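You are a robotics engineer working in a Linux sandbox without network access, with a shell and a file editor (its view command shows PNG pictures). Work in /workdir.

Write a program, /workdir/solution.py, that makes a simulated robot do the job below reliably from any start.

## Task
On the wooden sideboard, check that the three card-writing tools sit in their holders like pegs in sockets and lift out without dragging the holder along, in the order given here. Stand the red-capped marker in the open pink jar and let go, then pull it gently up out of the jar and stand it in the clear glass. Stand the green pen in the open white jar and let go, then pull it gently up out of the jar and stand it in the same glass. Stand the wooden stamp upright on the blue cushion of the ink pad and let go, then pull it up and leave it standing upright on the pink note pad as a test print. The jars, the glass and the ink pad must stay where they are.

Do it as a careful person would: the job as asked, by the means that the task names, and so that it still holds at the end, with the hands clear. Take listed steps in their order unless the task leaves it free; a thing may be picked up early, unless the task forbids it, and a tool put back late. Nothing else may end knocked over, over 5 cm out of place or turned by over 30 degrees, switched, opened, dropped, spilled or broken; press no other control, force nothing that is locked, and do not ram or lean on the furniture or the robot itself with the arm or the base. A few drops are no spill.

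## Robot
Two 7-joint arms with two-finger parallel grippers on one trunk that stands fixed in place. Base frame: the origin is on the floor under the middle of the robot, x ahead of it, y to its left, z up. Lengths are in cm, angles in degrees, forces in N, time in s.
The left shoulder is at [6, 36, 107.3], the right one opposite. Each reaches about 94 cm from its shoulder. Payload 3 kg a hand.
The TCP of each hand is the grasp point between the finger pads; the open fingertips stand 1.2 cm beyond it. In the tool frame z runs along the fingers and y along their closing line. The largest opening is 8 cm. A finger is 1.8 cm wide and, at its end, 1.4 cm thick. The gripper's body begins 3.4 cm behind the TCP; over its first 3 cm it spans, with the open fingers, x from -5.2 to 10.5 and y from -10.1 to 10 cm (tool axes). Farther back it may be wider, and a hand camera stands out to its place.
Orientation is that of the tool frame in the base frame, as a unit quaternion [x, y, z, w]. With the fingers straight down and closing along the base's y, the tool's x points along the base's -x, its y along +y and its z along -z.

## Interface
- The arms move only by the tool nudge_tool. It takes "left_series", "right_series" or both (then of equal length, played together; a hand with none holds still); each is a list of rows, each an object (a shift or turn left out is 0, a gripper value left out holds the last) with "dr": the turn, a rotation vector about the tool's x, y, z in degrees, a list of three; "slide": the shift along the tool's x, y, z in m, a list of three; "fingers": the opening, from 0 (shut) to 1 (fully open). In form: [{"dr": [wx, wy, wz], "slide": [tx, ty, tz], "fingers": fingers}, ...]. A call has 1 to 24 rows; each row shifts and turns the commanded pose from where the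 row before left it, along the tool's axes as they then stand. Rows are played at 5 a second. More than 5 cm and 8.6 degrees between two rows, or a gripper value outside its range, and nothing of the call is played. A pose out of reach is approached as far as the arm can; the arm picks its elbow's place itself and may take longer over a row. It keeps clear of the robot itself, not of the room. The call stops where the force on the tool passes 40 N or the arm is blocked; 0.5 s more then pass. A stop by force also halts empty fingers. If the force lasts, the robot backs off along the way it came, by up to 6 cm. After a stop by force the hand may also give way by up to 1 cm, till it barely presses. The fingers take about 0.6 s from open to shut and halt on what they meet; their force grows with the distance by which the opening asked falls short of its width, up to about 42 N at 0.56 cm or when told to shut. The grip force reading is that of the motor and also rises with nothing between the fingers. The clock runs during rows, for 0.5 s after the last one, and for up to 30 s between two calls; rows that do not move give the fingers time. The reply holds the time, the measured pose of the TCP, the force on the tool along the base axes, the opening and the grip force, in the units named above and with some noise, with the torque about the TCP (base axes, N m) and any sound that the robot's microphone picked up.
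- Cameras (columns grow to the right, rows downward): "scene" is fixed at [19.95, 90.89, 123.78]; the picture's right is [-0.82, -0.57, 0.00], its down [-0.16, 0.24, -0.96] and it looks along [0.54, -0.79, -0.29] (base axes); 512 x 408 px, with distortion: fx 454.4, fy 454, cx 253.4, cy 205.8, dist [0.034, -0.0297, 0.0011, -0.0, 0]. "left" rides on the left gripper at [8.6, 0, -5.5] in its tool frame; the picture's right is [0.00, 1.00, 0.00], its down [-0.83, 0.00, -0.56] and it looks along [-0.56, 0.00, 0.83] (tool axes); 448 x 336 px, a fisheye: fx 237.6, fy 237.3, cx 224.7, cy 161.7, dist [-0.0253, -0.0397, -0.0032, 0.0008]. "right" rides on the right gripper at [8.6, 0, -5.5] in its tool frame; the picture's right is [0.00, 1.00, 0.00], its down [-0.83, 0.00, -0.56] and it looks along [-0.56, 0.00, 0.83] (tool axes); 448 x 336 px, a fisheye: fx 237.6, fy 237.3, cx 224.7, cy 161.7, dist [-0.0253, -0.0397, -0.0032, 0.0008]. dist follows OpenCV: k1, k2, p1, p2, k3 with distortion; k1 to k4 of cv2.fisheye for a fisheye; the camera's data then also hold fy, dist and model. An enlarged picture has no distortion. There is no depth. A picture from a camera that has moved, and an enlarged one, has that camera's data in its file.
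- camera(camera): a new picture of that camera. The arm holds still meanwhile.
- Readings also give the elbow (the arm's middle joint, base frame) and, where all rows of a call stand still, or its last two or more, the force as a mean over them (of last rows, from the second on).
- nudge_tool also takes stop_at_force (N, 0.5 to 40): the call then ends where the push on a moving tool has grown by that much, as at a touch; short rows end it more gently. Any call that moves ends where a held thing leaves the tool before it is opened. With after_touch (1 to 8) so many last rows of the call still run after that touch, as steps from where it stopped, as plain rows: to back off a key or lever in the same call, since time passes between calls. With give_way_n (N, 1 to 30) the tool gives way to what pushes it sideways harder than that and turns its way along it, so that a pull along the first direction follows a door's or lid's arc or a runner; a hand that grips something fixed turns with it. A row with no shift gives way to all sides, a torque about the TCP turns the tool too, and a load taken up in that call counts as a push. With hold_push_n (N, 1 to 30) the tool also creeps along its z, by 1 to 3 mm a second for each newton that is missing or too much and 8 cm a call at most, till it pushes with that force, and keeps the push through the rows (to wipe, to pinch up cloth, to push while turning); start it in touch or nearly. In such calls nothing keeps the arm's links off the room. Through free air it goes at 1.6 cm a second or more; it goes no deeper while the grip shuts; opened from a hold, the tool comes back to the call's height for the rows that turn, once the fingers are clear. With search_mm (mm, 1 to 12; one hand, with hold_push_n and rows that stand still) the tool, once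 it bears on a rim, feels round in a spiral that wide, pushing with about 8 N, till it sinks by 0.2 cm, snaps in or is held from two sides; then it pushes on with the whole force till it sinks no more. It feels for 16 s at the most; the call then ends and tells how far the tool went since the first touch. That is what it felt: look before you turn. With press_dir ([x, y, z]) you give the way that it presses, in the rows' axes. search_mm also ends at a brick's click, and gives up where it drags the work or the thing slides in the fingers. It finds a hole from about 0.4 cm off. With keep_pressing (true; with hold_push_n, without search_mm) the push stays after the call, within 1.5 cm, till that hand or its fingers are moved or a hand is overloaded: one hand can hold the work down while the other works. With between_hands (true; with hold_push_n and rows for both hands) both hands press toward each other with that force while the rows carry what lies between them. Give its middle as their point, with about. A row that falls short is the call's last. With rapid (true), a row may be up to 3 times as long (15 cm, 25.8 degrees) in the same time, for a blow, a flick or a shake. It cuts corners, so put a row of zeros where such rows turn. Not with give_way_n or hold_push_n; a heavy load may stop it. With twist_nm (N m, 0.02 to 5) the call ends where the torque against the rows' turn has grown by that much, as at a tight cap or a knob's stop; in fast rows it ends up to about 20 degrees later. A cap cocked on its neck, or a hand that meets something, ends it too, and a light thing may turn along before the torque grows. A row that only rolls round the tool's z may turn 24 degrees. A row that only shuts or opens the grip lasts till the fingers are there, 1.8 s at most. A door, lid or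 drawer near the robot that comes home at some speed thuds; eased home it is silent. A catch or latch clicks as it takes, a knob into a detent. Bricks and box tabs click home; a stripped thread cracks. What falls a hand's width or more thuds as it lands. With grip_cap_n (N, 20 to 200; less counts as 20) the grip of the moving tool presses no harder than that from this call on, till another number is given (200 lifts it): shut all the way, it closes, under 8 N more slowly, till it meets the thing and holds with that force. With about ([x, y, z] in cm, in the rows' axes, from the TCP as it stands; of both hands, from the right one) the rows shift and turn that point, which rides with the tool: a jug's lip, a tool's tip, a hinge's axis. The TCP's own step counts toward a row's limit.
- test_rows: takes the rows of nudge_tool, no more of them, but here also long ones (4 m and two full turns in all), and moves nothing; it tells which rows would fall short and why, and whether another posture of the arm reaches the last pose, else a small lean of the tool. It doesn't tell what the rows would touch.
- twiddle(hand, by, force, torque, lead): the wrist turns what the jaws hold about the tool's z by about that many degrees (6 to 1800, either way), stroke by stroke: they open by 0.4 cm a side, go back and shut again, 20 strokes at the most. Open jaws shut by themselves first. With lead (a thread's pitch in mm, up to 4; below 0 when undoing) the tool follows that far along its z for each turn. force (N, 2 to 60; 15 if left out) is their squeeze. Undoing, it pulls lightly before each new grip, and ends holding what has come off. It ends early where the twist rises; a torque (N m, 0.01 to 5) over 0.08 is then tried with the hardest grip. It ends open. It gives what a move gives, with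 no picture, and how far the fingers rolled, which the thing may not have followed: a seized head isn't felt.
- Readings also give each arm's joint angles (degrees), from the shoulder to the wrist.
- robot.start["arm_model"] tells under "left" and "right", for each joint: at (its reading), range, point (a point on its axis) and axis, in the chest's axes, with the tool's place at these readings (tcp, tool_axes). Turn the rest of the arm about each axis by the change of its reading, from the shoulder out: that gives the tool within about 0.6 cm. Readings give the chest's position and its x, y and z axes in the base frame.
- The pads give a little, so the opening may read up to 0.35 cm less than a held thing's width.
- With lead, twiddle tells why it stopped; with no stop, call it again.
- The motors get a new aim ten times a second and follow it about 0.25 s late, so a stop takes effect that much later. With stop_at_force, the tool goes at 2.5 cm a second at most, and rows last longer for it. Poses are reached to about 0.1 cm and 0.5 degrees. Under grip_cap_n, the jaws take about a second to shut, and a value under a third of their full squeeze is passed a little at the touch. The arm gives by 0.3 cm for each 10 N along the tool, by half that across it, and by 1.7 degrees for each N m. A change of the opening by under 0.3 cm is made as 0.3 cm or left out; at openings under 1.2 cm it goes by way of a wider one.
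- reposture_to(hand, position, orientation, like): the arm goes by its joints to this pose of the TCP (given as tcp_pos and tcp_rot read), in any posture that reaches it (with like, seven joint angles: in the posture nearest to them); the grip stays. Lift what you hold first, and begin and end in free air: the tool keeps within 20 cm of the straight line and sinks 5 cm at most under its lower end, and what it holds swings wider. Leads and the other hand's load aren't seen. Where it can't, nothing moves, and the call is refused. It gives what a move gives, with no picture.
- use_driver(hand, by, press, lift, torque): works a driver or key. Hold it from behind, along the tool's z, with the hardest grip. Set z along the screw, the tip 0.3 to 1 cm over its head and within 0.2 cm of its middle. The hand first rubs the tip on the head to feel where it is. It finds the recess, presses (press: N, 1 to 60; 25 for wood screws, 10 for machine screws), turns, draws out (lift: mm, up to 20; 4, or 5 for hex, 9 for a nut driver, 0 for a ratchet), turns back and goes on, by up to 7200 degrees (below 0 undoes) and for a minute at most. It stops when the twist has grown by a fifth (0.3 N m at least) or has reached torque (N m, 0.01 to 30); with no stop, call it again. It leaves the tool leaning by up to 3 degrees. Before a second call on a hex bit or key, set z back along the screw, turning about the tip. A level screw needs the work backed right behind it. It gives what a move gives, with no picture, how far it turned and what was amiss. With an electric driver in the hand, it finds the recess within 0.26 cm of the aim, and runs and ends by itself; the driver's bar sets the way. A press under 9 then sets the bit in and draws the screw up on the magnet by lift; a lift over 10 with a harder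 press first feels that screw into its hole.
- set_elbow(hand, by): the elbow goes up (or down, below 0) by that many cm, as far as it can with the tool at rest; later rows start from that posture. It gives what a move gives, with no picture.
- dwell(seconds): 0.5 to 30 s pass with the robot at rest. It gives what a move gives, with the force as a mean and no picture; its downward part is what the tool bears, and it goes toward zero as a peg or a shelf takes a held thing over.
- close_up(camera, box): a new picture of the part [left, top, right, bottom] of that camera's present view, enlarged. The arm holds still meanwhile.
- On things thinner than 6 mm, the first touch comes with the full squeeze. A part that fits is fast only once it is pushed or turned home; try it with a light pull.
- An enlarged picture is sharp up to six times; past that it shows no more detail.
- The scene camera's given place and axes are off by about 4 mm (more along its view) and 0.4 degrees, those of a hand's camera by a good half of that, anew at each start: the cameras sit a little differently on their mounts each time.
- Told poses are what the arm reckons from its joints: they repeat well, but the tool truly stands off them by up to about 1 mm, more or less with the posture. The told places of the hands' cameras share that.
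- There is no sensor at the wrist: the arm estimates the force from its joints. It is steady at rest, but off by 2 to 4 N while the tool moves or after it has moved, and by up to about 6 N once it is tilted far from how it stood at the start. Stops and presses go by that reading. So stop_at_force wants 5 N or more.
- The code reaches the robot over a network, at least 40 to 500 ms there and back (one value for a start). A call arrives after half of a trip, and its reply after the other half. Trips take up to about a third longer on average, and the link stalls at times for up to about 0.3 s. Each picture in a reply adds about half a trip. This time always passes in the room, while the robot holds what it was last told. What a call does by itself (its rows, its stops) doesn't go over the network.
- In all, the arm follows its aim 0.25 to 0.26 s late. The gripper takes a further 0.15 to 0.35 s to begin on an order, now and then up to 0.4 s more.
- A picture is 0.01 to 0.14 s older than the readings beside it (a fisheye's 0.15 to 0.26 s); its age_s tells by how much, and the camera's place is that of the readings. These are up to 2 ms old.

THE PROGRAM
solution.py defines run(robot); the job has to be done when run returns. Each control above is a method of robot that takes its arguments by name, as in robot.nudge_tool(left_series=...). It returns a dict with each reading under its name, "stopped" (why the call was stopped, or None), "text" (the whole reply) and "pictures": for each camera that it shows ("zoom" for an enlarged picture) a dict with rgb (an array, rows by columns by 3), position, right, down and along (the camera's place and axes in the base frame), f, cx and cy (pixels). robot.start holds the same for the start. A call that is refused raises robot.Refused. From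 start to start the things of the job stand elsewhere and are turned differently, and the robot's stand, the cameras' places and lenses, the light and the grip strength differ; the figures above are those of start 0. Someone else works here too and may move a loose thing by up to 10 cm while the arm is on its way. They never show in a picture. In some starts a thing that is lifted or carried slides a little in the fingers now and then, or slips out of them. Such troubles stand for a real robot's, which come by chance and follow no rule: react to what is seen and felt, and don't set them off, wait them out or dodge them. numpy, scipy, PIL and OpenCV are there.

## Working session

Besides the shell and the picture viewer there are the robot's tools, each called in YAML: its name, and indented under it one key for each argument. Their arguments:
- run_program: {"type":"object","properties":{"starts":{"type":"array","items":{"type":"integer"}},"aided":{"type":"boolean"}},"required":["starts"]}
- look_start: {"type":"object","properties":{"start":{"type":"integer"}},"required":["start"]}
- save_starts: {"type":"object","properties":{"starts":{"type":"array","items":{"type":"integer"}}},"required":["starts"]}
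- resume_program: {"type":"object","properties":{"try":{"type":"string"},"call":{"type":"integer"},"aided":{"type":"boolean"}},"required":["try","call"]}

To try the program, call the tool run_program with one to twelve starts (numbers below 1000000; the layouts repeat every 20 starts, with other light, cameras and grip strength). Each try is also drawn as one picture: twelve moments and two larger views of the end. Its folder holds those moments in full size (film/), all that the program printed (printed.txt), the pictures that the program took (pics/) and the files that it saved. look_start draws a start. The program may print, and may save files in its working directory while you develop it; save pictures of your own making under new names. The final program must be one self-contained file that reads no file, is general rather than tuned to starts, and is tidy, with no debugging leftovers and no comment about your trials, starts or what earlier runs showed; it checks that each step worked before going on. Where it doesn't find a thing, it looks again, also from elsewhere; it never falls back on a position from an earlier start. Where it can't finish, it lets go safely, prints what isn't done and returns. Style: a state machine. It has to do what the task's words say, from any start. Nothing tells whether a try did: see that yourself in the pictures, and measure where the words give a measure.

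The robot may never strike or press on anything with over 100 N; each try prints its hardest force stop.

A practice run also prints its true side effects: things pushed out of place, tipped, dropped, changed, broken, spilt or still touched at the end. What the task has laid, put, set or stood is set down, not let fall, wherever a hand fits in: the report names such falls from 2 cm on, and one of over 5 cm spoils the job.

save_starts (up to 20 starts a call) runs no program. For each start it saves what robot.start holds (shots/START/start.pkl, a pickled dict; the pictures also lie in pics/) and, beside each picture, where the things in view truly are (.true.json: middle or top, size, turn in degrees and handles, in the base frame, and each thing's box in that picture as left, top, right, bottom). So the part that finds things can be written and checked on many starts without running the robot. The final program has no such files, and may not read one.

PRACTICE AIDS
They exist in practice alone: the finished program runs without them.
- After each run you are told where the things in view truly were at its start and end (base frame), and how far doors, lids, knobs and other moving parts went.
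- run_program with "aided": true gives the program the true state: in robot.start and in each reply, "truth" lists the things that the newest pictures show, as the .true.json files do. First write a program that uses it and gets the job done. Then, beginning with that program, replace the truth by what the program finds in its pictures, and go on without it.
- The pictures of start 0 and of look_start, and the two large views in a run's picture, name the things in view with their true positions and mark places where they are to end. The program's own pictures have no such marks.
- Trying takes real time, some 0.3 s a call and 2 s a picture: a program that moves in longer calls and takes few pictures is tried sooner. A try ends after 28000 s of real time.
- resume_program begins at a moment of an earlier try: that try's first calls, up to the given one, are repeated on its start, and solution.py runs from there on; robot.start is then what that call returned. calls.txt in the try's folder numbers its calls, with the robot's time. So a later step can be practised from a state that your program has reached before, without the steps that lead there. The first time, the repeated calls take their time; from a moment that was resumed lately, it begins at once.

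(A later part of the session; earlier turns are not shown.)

```bash
cd /workdir; cat > dev/lg <<'E'
#!/bin/sh
# lg run from_call to_call
awk -v a=$2 -v b=$3 '{c=substr($2,2)+0; if(c>=a&&c<=b) print}' /workdir/runs/$1/log.txt | sed 's/stopped in row/row/; s/; the commanded.*//; s/ in None//; s/  */ /g' | cut -c1-${4:-175}
E
chmod +x dev/lg; dev/lg 008_start5 0 75; echo; dev/lg 008_start3 0 31
```

```text
 0.0 c0 SURVEY ('marker', 'pink jar') cpu 1
 0.0 c0 note pink jar score 0.80 seen 1.2 blur inf err [0.2 1.5 0. ]
 0.0 c0 note white jar score 0.61 seen 3.0 blur inf err [-0.1 0. 0. ]
 0.0 c0 note glass score 0.71 seen 3.0 blur inf err [ 0.4 -0.1 0. ]
 0.0 c0 note ink pad score 0.62 seen 3.0 blur inf err [0.1 0.7 0. ] dyaw 0
 0.0 c0 note note pad score 1.02 seen 3.0 blur inf err [-0.1 0. 0. ] dyaw 0
 0.0 c0 note marker score 0.84 seen 3.0 blur inf err [-0.3 0.1 0. ] yaw 106/107 slope 0/0
 0.0 c0 note pen score 0.72 seen 3.0 blur inf err [-0. 0.2 0. ] yaw -74/-74 slope 0/0
 0.0 c0 note stamp score 0.66 seen 3.0 blur inf err [-0. 0.1 0. ] dyaw -1 tilt 0/0
 20.5 c5 note ink pad score 1.08 seen 0.7 blur 26 err [0.2 0. 0. ] dyaw 1
 20.5 c5 note pink jar score 0.89 seen 1.0 blur inf err [-0.1 0.2 0. ]
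 20.5 c5 note pink jar score 0.89 seen 1.0 blur 34 err [-0.1 0.2 0. ]
 20.5 c5 measured pink jar True
 23.6 c7 note glass score 1.00 seen 0.7 blur 40 err [0.3 0.7 0. ]
 23.6 c7 note note pad score 1.12 seen 0.8 blur 52 err [-0.5 -0.4 0. ] dyaw 0
 23.6 c7 note marker score 1.21 seen 0.9 blur 27 err [-0.2 0.2 0. ] yaw 105/107 slope 0/0
 23.6 c7 note stamp score 0.68 seen 0.7 blur 82 err [-0.4 -0.1 0. ] dyaw -8 tilt 0/0
 23.6 c7 note white jar score 0.77 seen 1.0 blur inf err [-2.3 0.9 0. ]
 23.6 c7 note white jar score 0.77 seen 1.0 blur 34 err [-2.3 0.8 0. ]
 23.6 c7 measured white jar True
 26.3 c9 note glass score 0.80 seen 1.0 blur inf err [ 1.1 -0.1 0. ]
 26.3 c9 note glass score 0.65 seen 1.0 blur 34 err [ 0.8 -0.1 0. ]
 26.3 c9 measured glass True
 26.3 c9 redness [0.25, 0.21]
 26.3 c9 CHOOSE ('marker', 'pink jar') cpu 15
 29.1 c11 note note pad score 1.25 seen 1.0 blur 38 err [-0.2 -0.3 0. ] dyaw 0
 29.1 c11 note pen score 1.21 seen 1.0 blur 24 err [-0. 0.3 0. ] yaw -74/-74 slope 0/0
 29.1 c11 note stamp score 0.77 seen 1.0 blur 65 err [-0.2 -0.3 0. ] dyaw 0 tilt 0/0
 29.1 c11 note marker score 1.20 seen 1.0 blur inf err [-0.2 -0.1 0. ] yaw 106/107 slope 0/0
 29.1 c11 note marker score 1.20 seen 1.0 blur 34 err [-0.3 -0.1 0. ] yaw 106/107 slope 0/0
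 29.1 c11 measured marker True
 29.1 c11 pick left s4.7 b52 cost 0.7 open 5.0 flip 0
 29.1 c11 APPROACH ('marker', 'pink jar') cpu 16
 34.1 c14 note white jar score 0.68 seen 1.0 blur 29 err [-1.7 -0.4 0. ]
 34.1 c14 note marker score 1.21 seen 1.0 blur 20 err [-0. -0.3 0. ] yaw 106/107 slope 0/0
 34.1 c14 GRASP ('marker', 'pink jar') cpu 16
 42.2 c17 width 1.96 plan err [-0. -0.2 -0. ] yaw 106/107 slope 0/0
 42.2 c17 LIFT ('marker', 'pink jar') cpu 16
 46.6 c19 in hand w 1.96 before err [-0. -0.2 0. ] yaw 106/107 slope 0/1 | after err [ 0. -0.2 0.1] yaw 106/107 slope 0/1 score 1.20 s4.8 b52
 46.6 c19 note note pad score 1.25 seen 0.8 blur 35 err [-0.1 -0.7 0. ] dyaw 0
 46.6 c20 note white jar score 0.72 seen 1.0 blur inf err [-0.4 5.3 0. ]
 46.6 c20 CARRY ('marker', 'pink jar') cpu 17
 53.2 c24 in hand w 1.92 before err [-0.1 -0.2 -0.2] yaw 119/118 slope 78/90 | after err [ 0. 0.1 -0.2] yaw 112/118 slope 78/90 score 1.12 s4.8 b53
 53.2 c25 note white jar score 0.71 seen 1.0 blur 143 err [-0.2 5.2 0. ]
 53.2 c25 place 3.7 pink jar SET_DOWN
 53.2 c25 SET_DOWN ('marker', 'pink jar') cpu 19
 59.3 c28 stopped: row 12 (left hand): the force on the tool changed by as much as was asked
 62.3 c29 note pink jar score 0.74 seen 0.6 blur 21 err [-0.4 -0.4 0. ]
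 63.8 c31 seated err [-0. 0.2 -0.2] yaw 119/125 slope 79/91 vs seat [ 0.1 -0. 0. ] [82.5, 96.2]
 63.8 c31 LET_GO ('marker', 'pink jar') cpu 19
 66.6 c32 note marker in pink jar score 0.00 seen 0.0 blur inf err [ 0.4 -0.5 -0.1] yaw 119/125 slope 79/91
 66.6 c33 TRUTH marker moved 0.9 [93. 10.3 89.2] -> [92.3 9.8 89.2] yaw 125.0 148.0 tilt 98
 70.4 c33 CHECK ('marker', 'pink jar') cpu 19
 72.2 c35 note marker in pink jar score 1.08 seen 1.0 blur inf err [-0.7 -0.1 -0.2] yaw 132/148 slope 76/98
 76.3 c37 note marker in pink jar score 1.04 seen 2.0 blur inf err [-0.5 -0.2 -0.3] yaw 126/148 slope 74/98
 76.3 c37 note marker in pink jar score 1.04 seen 2.0 blur 34 err [-0.5 -0.1 -0.3] yaw 125/148 slope 74/98
 76.3 c37 measured marker True
 76.3 c37 CHOOSE ('marker', 'pink jar') cpu 21
 79.3 c39 note glass score 0.83 seen 1.0 blur inf err [ 0.2 -0.7 0. ]
 79.3 c39 note glass score 0.79 seen 1.0 blur 34 err [ 0.6 -0.7 0. ]
 79.3 c39 measured glass True
 79.3 c39 pick left s4.6 b-60 cost 0.7 open 5.0 flip 0
 79.3 c39 APPROACH ('marker', 'glass') cpu 22
 86.9 c44 note marker in pink jar score 0.95 seen 3.0 blur 20 err [-0.5 -0.2 -0.4] yaw 124/148 slope 77/98
 86.9 c44 GRASP ('marker', 'glass') cpu 22
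 94.9 c47 width 1.96 plan err [-0.5 -0.1 -0.3] yaw 124/150 slope 77/98
 94.9 c47 LIFT ('marker', 'glass') cpu 22
 101.3 c50 in hand w 1.96 before err [-0.5 -0. -0.2] yaw 48/144 slope 84/92 | after err [-0.3 0.5 1.4] yaw -16/144 slope 88/92 score 0.59 s3.1 b-57
 101.3 c51 CARRY ('marker', 'glass') cpu 22
 110.4 c56 in hand w 1.96 before err [0.1 0.6 1.3] yaw 150/131 slope 77/105 | after err [-0.2 0.9 2. ] yaw 144/131 slope 78/105 score 0.60 s2.3 b-57
 110.4 c56 note white jar score 0.75 seen 1.0 blur 43 err [-0.7 3.8 0. ]
 110.4 c57 place 2.7 glass SET_DOWN
 110.4 c57 SET_DOWN ('marker', 'glass') cpu 23
 112.4 c59 TRUTH glass moved 0.6 [76.9 41.8 86.6] -> [77.2 41.3 86.6] yaw -16.0 -17.0 tilt 0
 112.4 c59 stopped: row 19 (left hand): the force on the tool changed by as much as was asked
 121.3 c62 !!! SETBACK SET_DOWN the marker didn't come to rest where it should (2.2 cm short, touch: True)
 121.3 c62 RECOVER ('marker', 'glass') cpu 24
 122.1 c64 in hand w 1.96 before err [-0.3 0.8 2. ] yaw 148/135 slope 76/106 | after err [-0.3 0.7 2.1] yaw 147/135 slope 76/106 score 0.59 s2.2 b-57
 122.1 c65 CARRY ('marker', 'glass') cpu 24
 127.5 c69 note white jar score 0.67 seen 0.6 blur 27 err [-1.8 1.9 0. ]
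 127.5 c69 note glass score 0.76 seen 1.0 blur inf err [0.2 0.3 0. ]
 127.5 c69 note glass score 0.76 seen 1.0 blur 34 err [0.2 0.3 0. ]
 127.5 c69 measured glass True
 127.5 c69 !!! SETBACK CARRY there is no place for the marker
 127.5 c69 RECOVER ('marker', 'glass') cpu 25
 129.2 c71 in hand w 1.96 before err [-1.3 -1.2 1.4] yaw -148/-148 slope 31/55 | after err [-1. -1.2 1.4] yaw -151/-148 slope 30/55 score 0.64 s2.5 b-57
 129.2 c71 note glass score 0.71 seen 1.0 blur 30 err [0.2 0.3 0. ]
 129.2 c72 note white jar score 0.72 seen 1.0 blur inf err [-0.5 5.3 0. ]
 129.2 c72 CARRY ('marker', 'glass') cpu 26
 131.4 c74 note white jar score 0.87 seen 0.6 blur inf err [0.1 0. 0. ]
 131.4 c74 note glass score 0.73 seen 1.0 blur inf err [0.2 0.3 0. ]
 131.4 c74 note glass score 0.73 seen 1.0 blur 34 err [0.2 0.3 0. ]
 131.4 c74 measured glass True
 131.4 c74 !!! SETBACK CARRY there is no place for the marker
 131.4 c74 RECOVER ('marker', 'glass') cpu 28

 0.0 c0 SURVEY ('marker', 'pink jar') cpu 2
 0.0 c0 note pink jar score 0.90 seen 2.9 blur inf err [-0.1 -0.2 0. ]
 0.0 c0 note white jar score 0.83 seen 3.0 blur inf err [-0. -0.1 0. ]
 0.0 c0 note glass score 1.00 seen 3.0 blur inf err [-0.1 -0.3 0. ]
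 0.0 c0 note ink pad score 0.70 seen 2.0 blur inf err [ 0.4 -0.4 0. ] dyaw 0
 0.0 c0 note note pad score 1.14 seen 3.0 blur inf err [-0. -0.3 0. ] dyaw 0
 0.0 c0 note marker score 1.16 seen 3.0 blur inf err [-0.3 -0.3 0. ] yaw 104/105 slope 0/0
 0.0 c0 note pen score 0.96 seen 3.0 blur inf err [-0. -0.2 0. ] yaw -131/-131 slope 0/0
 0.0 c0 note stamp score 0.88 seen 3.0 blur inf err [-0.2 -0.3 0. ] dyaw -1 tilt 0/0
 23.1 c6 note glass score 0.99 seen 0.8 blur 36 err [-0.4 -0. 0. ]
 23.1 c6 note ink pad score 0.75 seen 0.9 blur 67 err [0. 0.4 0. ] dyaw -1
 23.1 c6 note note pad score 1.25 seen 1.0 blur 42 err [-0.1 -0.4 0. ] dyaw 0
 23.1 c6 note marker score 1.18 seen 0.8 blur 20 err [-0.1 -0.1 0. ] yaw 103/105 slope 0/0
 23.1 c6 note pink jar score 0.82 seen 1.0 blur inf err [-2. 0.7 0. ]
 23.1 c6 note pink jar score 0.83 seen 1.0 blur 34 err [-2. 0.7 0. ]
 23.1 c6 measured pink jar True
 26.1 c8 note glass score 1.15 seen 1.0 blur 35 err [-0.2 0.2 0. ]
 26.1 c8 note white jar score 0.89 seen 1.0 blur inf err [ 0. -0. 0.]
 26.1 c8 note white jar score 0.89 seen 1.0 blur 34 err [ 0. -0. 0.]
 26.1 c8 measured white jar True
 28.8 c10 note glass score 1.05 seen 1.0 blur inf err [-0.1 0.3 0. ]
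 28.8 c10 note glass score 0.96 seen 1.0 blur 34 err [ 0.7 -0.2 0. ]
 28.8 c10 measured glass True
 28.8 c10 redness [0.03, -0.01]
 28.8 c10 CHOOSE ('marker', 'pink jar') cpu 17
 31.7 c12 note marker score 1.20 seen 1.0 blur inf err [-0.3 0. 0. ] yaw 105/105 slope 0/0
 31.7 c12 note marker score 1.19 seen 1.0 blur 34 err [-0.4 0. 0. ] yaw 105/105 slope 0/0
 31.7 c12 measured marker True
 31.7 c12 pick left s4.7 b45 cost 1.2 open 5.0 flip 0
 31.7 c12 APPROACH ('marker', 'pink jar') cpu 18
 39.8 c17 note pink jar score 0.80 seen 1.0 blur 30 err [-1.9 1.2 0. ]
 39.8 c17 note marker score 1.21 seen 1.0 blur 20 err [-0.2 0.1 0. ] yaw 105/105 slope 0/0
 39.8 c17 GRASP ('marker', 'pink jar') cpu 18
 48.2 c20 width 1.93 plan err [-0.1 0.1 0.1] yaw 105/106 slope 0/0
 48.2 c20 LIFT ('marker', 'pink jar') cpu 18
 52.5 c22 in hand w 1.93 before err [-0.2 0.1 0.1] yaw 105/107 slope 0/1 | after err [-0.2 0.2 0.2] yaw 105/107 slope 1/1 score 1.20 s4.6 b44
 52.5 c22 note pink jar score 0.87 seen 1.0 blur 27 err [-1.6 0.7 0. ]
 52.5 c22 note ink pad score 0.85 seen 0.7 blur 58 err [0.2 0.4 0. ] dyaw -1
 52.5 c23 note pen score 0.86 seen 1.0 blur 383 err [ 0.2 -0.7 0. ] yaw -128/-131 slope 0/0
 52.5 c23 note stamp score 0.93 seen 1.0 blur 127 err [-0.4 -0.4 0. ] dyaw 0 tilt 0/0
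 52.5 c23 CARRY ('marker', 'pink jar') cpu 20
 59.2 c27 in hand w 1.93 before err [-0.1 0.1 0.2] yaw 0/4 slope 78/78 | after err [ 0. 0.1 -0.1] yaw 0/4 slope 76/78 score 1.18 s4.9 b46
 59.2 c27 note ink pad score 0.78 seen 1.0 blur 45 err [-0. 0.3 0. ] dyaw 0
 59.2 c28 note pen score 0.86 seen 1.0 blur 380 err [ 0.2 -0.8 0. ] yaw -128/-131 slope 0/0
 59.2 c28 note stamp score 0.94 seen 1.0 blur 126 err [-0.4 -0.5 0. ] dyaw 0 tilt 0/0
 59.2 c28 place 0.0 pink jar SET_DOWN
 59.2 c28 SET_DOWN ('marker', 'pink jar') cpu 21
 61.8 c30 TRUTH pink jar moved 0.4 [76.3 14. 85.4] -> [75.9 14.2 85.4] yaw 16.0 17.0 tilt 0
 66.0 c31 stopped: row 11 (left hand): the force on the tool changed by as much as was asked
```

```bash
cd /workdir && wc -l src/* dev/* 2>/dev/null; cat src/1_geometry.py src/2_models.py src/3_arm.py
```

```text
     117 src/1_geometry.py
     161 src/2_models.py
     110 src/3_arm.py
     207 src/4_vision.py
     365 src/5_planning.py
     169 src/6_finding.py
     143 src/7_rig.py
     157 src/8_lookout.py
     247 src/9_job.py
      18 dev/base.py
      45 dev/c1.py
      47 dev/exp1.py
      18 dev/g1.py
      22 dev/g2.py
      18 dev/g3.py
      79 dev/hook.py
      41 dev/k1.py
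      16 dev/k2.py
       8 dev/k3.py
       3 dev/lg
      43 dev/lib.py
      12 dev/lst.py
    8302 dev/m.png
   12880 dev/m0.png
   13137 dev/m1.png
   12868 dev/m2.png
   13886 dev/m3.png
   13018 dev/m4.png
       2 dev/mk.sh
       7 dev/mont.py
       8 dev/p1.py
      28 dev/p2.py
    1676 dev/sol.py
    2512 dev/t.png
   11406 dev/t2.png
      11 dev/tile.py
      11 dev/truth.py
      12 dev/v1.py
      24 dev/v2.py
      13 dev/v3.py
       7 dev/v4.py
   91854 total
"""Tries a marker, a pen and a stamp in their holders on a sideboard.

Each tool is set into its first holder, let go, looked at, pulled out again and left in its
second one. Things are found by fitting their outlines to the camera pictures; grips and paths
are chosen with a model of the arms and of all that stands on the sideboard.

Lengths are in cm and angles in degrees. Poses are 4 x 4 matrices in the base frame, and most
functions take whole stacks of them.
"""
import collections
import copy
import enum
import itertools
from dataclasses import dataclass, field

import cv2
import numpy as np
from scipy.spatial.transform import Rotation

# ---------------------------------------------------------------------------------- geometry

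X, Y, Z = np.eye(3)


def norm(v):
    return np.linalg.norm(v, axis=-1)


def unit(v):
    return v / (norm(v)[..., None] + 1e-12)


def ramp(value, low, high):
    return np.clip((value - low) / (high - low), 0, 1)


def compass(degrees):
    """Level unit vectors with these bearings."""
    a = np.radians(degrees)
    return np.stack([np.cos(a), np.sin(a), 0 * a], -1)


def bearing_of(v):
    return np.degrees(np.arctan2(v[..., 1], v[..., 0]))


def pose(position=(0, 0, 0), rotation=np.eye(3)):
    position = np.asarray(position, float)
    out = np.zeros(np.broadcast_shapes(position.shape[:-1], rotation.shape[:-2]) + (4, 4))
    out[..., :3, :3], out[..., :3, 3], out[..., 3, 3] = rotation, position, 1
    return out


def rotation(vector):
    """Rotation matrices for rotation vectors."""
    vector = np.asarray(vector, float)
    matrices = Rotation.from_rotvec(vector.reshape(-1, 3), degrees=True).as_matrix()
    return matrices.reshape(vector.shape + (3,))


def rotation_vector(matrix):
    vectors = Rotation.from_matrix(matrix.reshape(-1, 3, 3)).as_rotvec(degrees=True)
    return vectors.reshape(matrix.shape[:-1])


def turn(axis, degrees):
    return pose(rotation=rotation(np.asarray(degrees, float)[..., None] * axis))


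def aimed(position, direction):
    """Poses whose z is swung from the vertical to this direction by the shortest way."""
    direction = unit(direction)
    angle = np.degrees(np.arccos(np.clip(direction[..., 2:], -1, 1)))
    return pose(position, rotation(unit(np.cross(Z, direction) + 1e-9 * X) * angle))


def origin(poses):
    return poses[..., :3, 3]


def axis_of(poses):
    return poses[..., :3, 2]


def shifted(poses, by):
    return pose(origin(poses) + by, poses[..., :3, :3])


def inverse(poses):
    back = poses[..., :3, :3].swapaxes(-1, -2)
    return pose(-(back @ poses[..., :3, 3:])[..., 0], back)


def carry(poses, points):
    """Points (..., m, 3) given in the frames of the poses, in the base frame."""
    return points @ poses[..., :3, :3].swapaxes(-1, -2) + poses[..., None, :3, 3]


def blend(start, end, fractions):
    """Poses on the straight way from start to end."""
    fractions = np.asarray(fractions, float)[:, None]
    swing = rotation_vector(end[:3, :3] @ start[:3, :3].T)
    return pose(origin(start) + fractions * (origin(end) - origin(start)),
                rotation(fractions * swing) @ start[:3, :3])


def apart(a, b):
    """The distance and the angle between two poses."""
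    swing = rotation_vector(a[..., :3, :3] @ b[..., :3, :3].swapaxes(-1, -2))
    return norm(origin(a) - origin(b)), norm(swing)


def grid(*ranges):
    """All combinations of the values, as one array for each range."""
    return [g.ravel() for g in np.meshgrid(*ranges, indexing="ij")]


# -------------------------------------------------------------------------------- the things

COLOURS = ("red", "white", "green", "dark", "blue", "pink", "wood", "grey", "any")


def edge(colour, point, normal=(0, 0, 0), side=0.0, face=0.0, far=0.0, low=0.0, depth=9.0):
    """One sample of an outline, with the colour that lies inside it, up to the given depth.

    The outline of a solid depends on where it is seen from. So the point is moved across the
    view by side and toward the camera by face; where its normal faces the camera it is moved
    away by far and down the axis by low, and otherwise the opposite way.
    """
    return [*point, *normal, side, face, far, low, depth, COLOURS.index(colour)]


def flanks(colour, bottom, top, radius, top_radius=None, step=0.5):
    """Both sides of a cylinder or cone about z."""
    count = max(1, round((top - bottom) / step))
    fractions = (np.arange(count) + 0.5) / count
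    radii = radius + fractions * ((top_radius or radius) - radius)
    return [edge(colour, Z * (bottom + f * (top - bottom)), side=sign * r, depth=r)
            for f, r in zip(fractions, radii) for sign in (-1, 1)]


def band(colour, height, outward, radius, depth=2.0):
    """Where a colour ends along a cylinder."""
    return [edge(colour, Z * height, Z * outward, face=radius, depth=depth)] * 3


def end_face(colour, height, outward, radius, depth=2.0):
    return [edge(colour, Z * height, Z * outward, far=radius, depth=depth)] * 3


def ring(colour, height, radius, count=36):
    return [edge(colour, radius * d + Z * height, d) for d in compass(np.arange(count) * 360 / count)]


def slab(colour, centre, half_x, half_y, half_z=0.0, step=0.8):
    """The outline of a box; with no thickness, that of its top."""
    samples = []
    for normal, reach, along, half in ((X, half_x, Y, half_y), (Y, half_y, X, half_x)):
        for offset in np.linspace(0.4 - half, half - 0.4, round(2 * half / step)):
            samples += [edge(colour, centre + sign * reach * normal + offset * along, sign * normal,
                             low=half_z, depth=reach) for sign in (-1, 1)]
    return samples


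@dataclass
class Model:
    """The looks and the shape of a thing, in a frame whose z runs along its axis."""
    outline: list
    key: tuple                # a colour, and a point of the thing that has it
    cylinders: list           # radius, bottom, top
    boxes: list = ()          # centre, half sizes
    symmetry: float = 0       # the turn after which it looks the same on the table; 0 for any
    restings: tuple = (pose(),)      # the poses in which it can rest on the origin, the usual one first
    floor: float = 0.0        # holders: the height at which a tool stands in or on it,
    mouth: float = 0.0        # the inner radius at the rim
    bore: float = 0.0         # and that at the floor,
    opaque: float = 0.0       # and up to where it hides what stands in it

    def __post_init__(self):
        self.outline = np.array(self.outline, float)

    @property
    def radius(self):
        return self.cylinders[0][0]

    @property
    def bottom(self):
        return self.cylinders[0][1]

    @property
    def top(self):
        return self.cylinders[0][2]

    def balls(self):
        """Balls (x, y, z, radius) that fill the thing out."""
        balls = [[0, 0, z, r] for r, low, high in self.cylinders
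                 for z in np.linspace(low + r, high - r, 2 + int((high - low) / 1.2))]
        for centre, half in self.boxes:
            r = half[2]
            xs, ys = grid(*(np.linspace(r - h, h - r, 1 + int(h / r)) for h in half[:2]))
            balls += [[centre[0] + x, centre[1] + y, centre[2], r] for x, y in zip(xs, ys)]
        return np.array(balls, float)

    def distance(self, points):
        """The signed distance from the thing of points in its own frame."""
        radial = np.hypot(points[..., 0], points[..., 1])
        excess = [np.stack([radial - r, np.abs(points[..., 2] - (low + high) / 2) - (high - low) / 2], -1)
                  for r, low, high in self.cylinders]
        excess += [np.abs(points - centre) - half for centre, half in self.boxes]
        return np.min([norm(np.maximum(e, 0)) + np.minimum(e.max(-1), 0) for e in excess], 0)


JAR = Model(
    ring("white", 6.9, 2.58) + ring("any", 6.9, 2.3) + flanks("white", 4.8, 6.8, 3.0, 2.58, 0.25)
    + flanks("any", 0.4, 4.8, 3.0),
    ("white", Z * 5.6), [(3.0, 0, 6.9)], floor=0.4, mouth=2.3, bore=2.7, opaque=6.9)
MODELS = {
    "marker": Model(
        flanks("red", -6.7, -6.0, 0.85) + flanks("white", -5.8, 1.7, 0.87) + flanks("red", 2.3, 6.6, 0.9)
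        + end_face("red", -6.75, -1, 0.7, 0.4) + end_face("red", 6.75, 1, 0.75)
        + band("white", -5.95, -1, 0.87) + band("white", 1.87, 1, 0.87) + band("red", 2.12, -1, 0.9),
        ("red", Z * 4.4), [(0.9, -6.75, 6.75)], symmetry=360, restings=(aimed(Z * 0.9, X),)),
    "pen": Model(
        flanks("green", -6.0, 2.2, 0.5) + flanks("dark", 2.4, 5.4, 0.5) + flanks("any", 5.6, 6.6, 0.3, 0.15)
        + end_face("green", -6.2, -1, 0.3) + band("green", 2.3, 1, 0.5) + band("dark", 5.5, 1, 0.4),
        ("green", Z * -3.0), [(0.5, -7.1, 7.1)], symmetry=360, restings=(aimed(Z * 0.5, X),)),
    "stamp": Model(
        slab("wood", Z * 1.2, 3.1, 1.45, 0.9, 0.5) + flanks("wood", 4.4, 6.0, 0.9, 1.42, 0.3)
        + flanks("wood", 6.0, 7.2, 1.42, 1.15, 0.3) + end_face("wood", 7.3, 1, 1.1),
        ("wood", Z * 6.2), [(1.42, 0, 7.7)], [(Z * 1.05, (3.1, 1.45, 1.05))], symmetry=360,
        restings=(pose(), aimed(Z * 1.45, Y), aimed(Z * 3.65, X - 0.38 * Z))),
    "pink jar": JAR,
    "white jar": JAR,
    "glass": Model(
        ring("any", 9.2, 3.97) + ring("any", 9.2, 3.72) + flanks("grey", 1.2, 4.5, 3.45, 3.65, 0.25)
        + flanks("any", 4.5, 9.0, 3.75, 3.97) + end_face("grey", 1.2, -1, 3.3) * 2,
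        ("grey", Z * 2.8), [(4.0, 0, 9.2)], floor=1.2, mouth=3.7, bore=3.2, opaque=4.5),
    "ink pad": Model(
        slab("blue", Z * 1.4, 4.85, 2.95) + slab("dark", (0, 7.2, 0.4), 5.3, 3.4, step=1.6),
        ("blue", Z * 1.4), [], [(Z * 0.8, (5.5, 3.6, 0.8)), (np.array([0, 7.2, 0.4]), (5.5, 3.6, 0.4))],
        symmetry=360, floor=1.4),
    "note pad": Model(
        slab("pink", Z * 0.5, 3.8, 3.8, 0.5), ("pink", Z * 1.0), [], [(Z * 0.5, (3.8, 3.8, 0.5))],
        symmetry=90, floor=1.0),
}


@dataclass
class Sideboard:
    """The top of the sideboard. Its frame lies on the back edge, with x toward the wall."""
    frame: np.ndarray
    ends: tuple
    HEIGHT = 82.0
    DEPTH = 44.4
    WALL = 2.5       # the least room behind the back edge
    REACH = 85.0     # the far end lies beyond the arms' reach

    @property
    def height(self):
        return self.frame[2, 3]

    @property
    def bearing(self):
        return bearing_of(self.frame[:3, 0])

    def local(self, points):
        return (points - origin(self.frame)) @ self.frame[:3, :3]

    def inset(self, points):
        """How far inside the edges of the top the points lie, seen from above."""
        x, y, _ = np.moveaxis(self.local(points), -1, 0)
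        return np.min([-x, x + self.DEPTH, y - self.ends[0], self.ends[1] - y], 0)

    def spots(self, step):
        x, y = grid(np.arange(-self.DEPTH, 0, step), np.arange(*self.ends, step))
        return carry(self.frame, np.stack([x, y, 0 * x], -1))


# ---------------------------------------------------------------------------------- the arms

PAD = 0.3            # the middle of the finger pads, beyond the TCP
FINGERTIPS = np.array([[x, y, 1.2] for x in (-0.9, 0.9) for y in (-1, 1)])
PALM = np.array(
    [[x, y, -4.3, 0.9] for x in (-1.0, 1.0) for y in np.linspace(-9.2, 9.2, 13)]
    + [[0, y, z, r] for z, r in ((-6.4, 2.5), (-8.6, 2.9)) for y in np.linspace(-7.6, 7.6, 7)]
    + [[-4.3, y, z, 1.1] for y in (-1.6, 0, 1.6) for z in (-5.2, -7.6)]
    + [[9.3, 0, -6.6, 2.1], [6.8, 0, -7.9, 1.0], [4.8, 0, -8.9, 1.0]]
    + [[0, 0, -13, 4.8], [0, 6.3, -12.7, 3.2], [0, -7, -11.5, 2.5], [0, 0, -18, 4.8], [0, 0, -23, 4.8]])
HAND_ROUGHLY = np.array([[0, 0, -5, 11.5], [0, 0, -19, 8], [0, 0, 5, 8]])
FINGER_EDGE = np.array([[0.76, 2.79, -1.97], [0.61, 1.74, -0.21], [0.61, 1.7, 1.24],      # round its bright part,
                        [0.61, 1.15, 1.28], [0.61, 1.13, -0.25], [-1.19, 1.13, -0.25]])   # from the pad's face
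CAMERA = pose([8.6, 0, -5.5], rotation(Y * -34.2))


def hand_balls(opening):
    """Balls (x, y, z, radius) that fill out the hand, in the tool frame."""
    finger = np.array([[x, y, z, 0.55] for x in (-0.35, 0.35) for y in (0.55, 0.9) for z in (0.65, -0.3)]
                      + [[0, 1.4, -1.4, 0.9], [0, 1.8, -2.6, 1.0]]) + [0, opening / 2, 0, 0]
    return np.vstack([finger, finger * [1, -1, 1, 1], PALM])


def carry_balls(poses, balls):
    centres = carry(poses, balls[:, :3])
    return np.concatenate([centres, np.broadcast_to(balls[:, 3:], centres.shape[:-1] + (1,))], -1)


class Arm:
    """The kinematics of one arm, for stacks of joint angles."""

    def __init__(self, name, start):
        model = start["arm_model"][name]
        chest, axes = np.array(start["chest position"]), np.array(start["chest axes"])
        self.name = name
        self.at = np.array(model["at"])
        self.low, self.high = np.array(model["range"]).T
        self.axes = unit(np.array(model["axis"]) @ axes)
        self.points = chest + np.array(model["point"]) @ axes
        tool_axes = Rotation.from_matrix((np.array(model["tool_axes"]) @ axes).T).as_matrix()
        self.tool = pose(chest + np.array(model["tcp"]) @ axes, tool_axes)
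        self.shoulder = self.points[0]
        self.crosses = np.cross(np.eye(3), self.axes[:, None])

    def chain(self, joints):
        """The tool poses, and the joints' points and axes."""
        angles = np.radians(joints - self.at)[..., None, None]
        turned, shift = np.eye(3), np.zeros(joints.shape[:-1] + (3,))
        points, axes = [], []
        for i, k in enumerate(self.crosses):
            a = angles[..., i, :, :]
            points.append(turned @ self.points[i] + shift)
            turned = turned @ (np.eye(3) + np.sin(a) * k + (1 - np.cos(a)) * (k @ k))
            axes.append(turned @ self.axes[i])
            shift = points[-1] - turned @ self.points[i]
        return pose(shift, turned) @ self.tool, np.stack(points, -2), np.stack(axes, -2)

    def balls(self, joints):
        """Balls that fill out the arm from the upper arm to the wrist."""
        _, points, axes = self.chain(joints)
        shoulder, upper, elbow, wrist, hub = (points[..., i, :] for i in (1, 2, 3, 4, 6))
        back = axes[..., 4, :] * np.sign(self.axes[4] @ (self.points[3] - self.points[4]))
        side = axes[..., 5, :]
        parts = [((shoulder + upper) / 2, 7), (upper, 6.5), (elbow + 4 * side, 6.5), (elbow - 4 * side, 6.5)]
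        parts += [(wrist + d * back, 5.6) for d in (22, 29, 36)]
        parts += [(wrist + d * back + s * side, r) for d, s, r in
                  ((0, 0, 5.2), (0, 4, 5), (0, 8, 5), (7, 7.5, 4), (14, 6, 4.2))]
        return np.stack([np.concatenate([c, np.full(c.shape[:-1] + (1,), r)], -1) for c, r in parts], -2)

    def follow(self, goals, joints, rounds=12, relax=0.0):
        """The joint angles for the goals, from near the given ones, and which goals are met.

        With relax the spare freedom is used to come to an easy, elbow-up posture.
        """
        easy = np.array([0, 0, 1, 0, 1, 0, 0])
        for left in range(rounds, -1, -1):
            tool, points, axes = self.chain(joints)
            swing = rotation_vector(goals[:, :3, :3] @ tool[:, :3, :3].swapaxes(1, 2))
            error = np.hstack([(origin(goals) - origin(tool)) / 25, np.radians(swing)])
            if left == 0:
                return joints, (norm(error[:, :3]) < 0.1 / 25) & (norm(swing) < 0.5)
            jacobian = np.concatenate([np.cross(axes, origin(tool)[:, None] - points) / 25, axes], -1)
            strain = ramp(joints, self.high - 35, self.high) - ramp(-joints, -self.low - 35, -self.low)
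            drift = -(relax if left > 4 else 0) * (easy * np.radians(joints) * 0.4 + strain)
            error *= np.minimum(1, 0.6 / (norm(error)[:, None] + 1e-9))
            error -= np.einsum("nji,nj->ni", jacobian, drift)
            square = jacobian.swapaxes(1, 2) @ jacobian + 0.002 * np.eye(6)
            step = (jacobian @ np.linalg.solve(square, error[..., None]))[..., 0] + drift
            joints = np.clip(joints + np.degrees(step), self.low + 3, self.high - 3)

    def solve(self, goals):
        """Easy joint angles for the goals, and which goals are met."""
        wrist = origin(goals) - 21 * axis_of(goals) - self.shoulder
        stretch = ramp(norm(wrist), 40, 80)
        joints = np.zeros((len(goals), 7))
        joints[:, 0] = np.degrees(np.arctan2(wrist[:, 1], wrist[:, 0])) * np.sign(self.axes[0, 2])
        joints[:, 1], joints[:, 3], joints[:, 5] = 60 * stretch - 5, 140 - 85 * stretch, 45
        tool, _, axes = self.chain(joints)
        wanted = rotation(np.degrees(np.cross(axis_of(goals), axis_of(tool)))) @ goals[:, :3, :3]
        roll = (rotation_vector(wanted @ tool[:, :3, :3].swapaxes(1, 2)) * axes[:, 6]).sum(1)
        middle = (self.low[6] + self.high[6]) / 2
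        joints[:, 6] = np.clip((roll - middle + 180) % 360 + middle - 180, self.low[6], self.high[6])
        return self.follow(goals, joints, rounds=22, relax=0.3)

    def slack(self, joints):
        """How far the postures are from the joints' limits and from a stretched elbow."""
        room = np.minimum(joints - self.low, self.high - joints).min(-1)
        return np.minimum(room, joints[..., 3] - 24)
```

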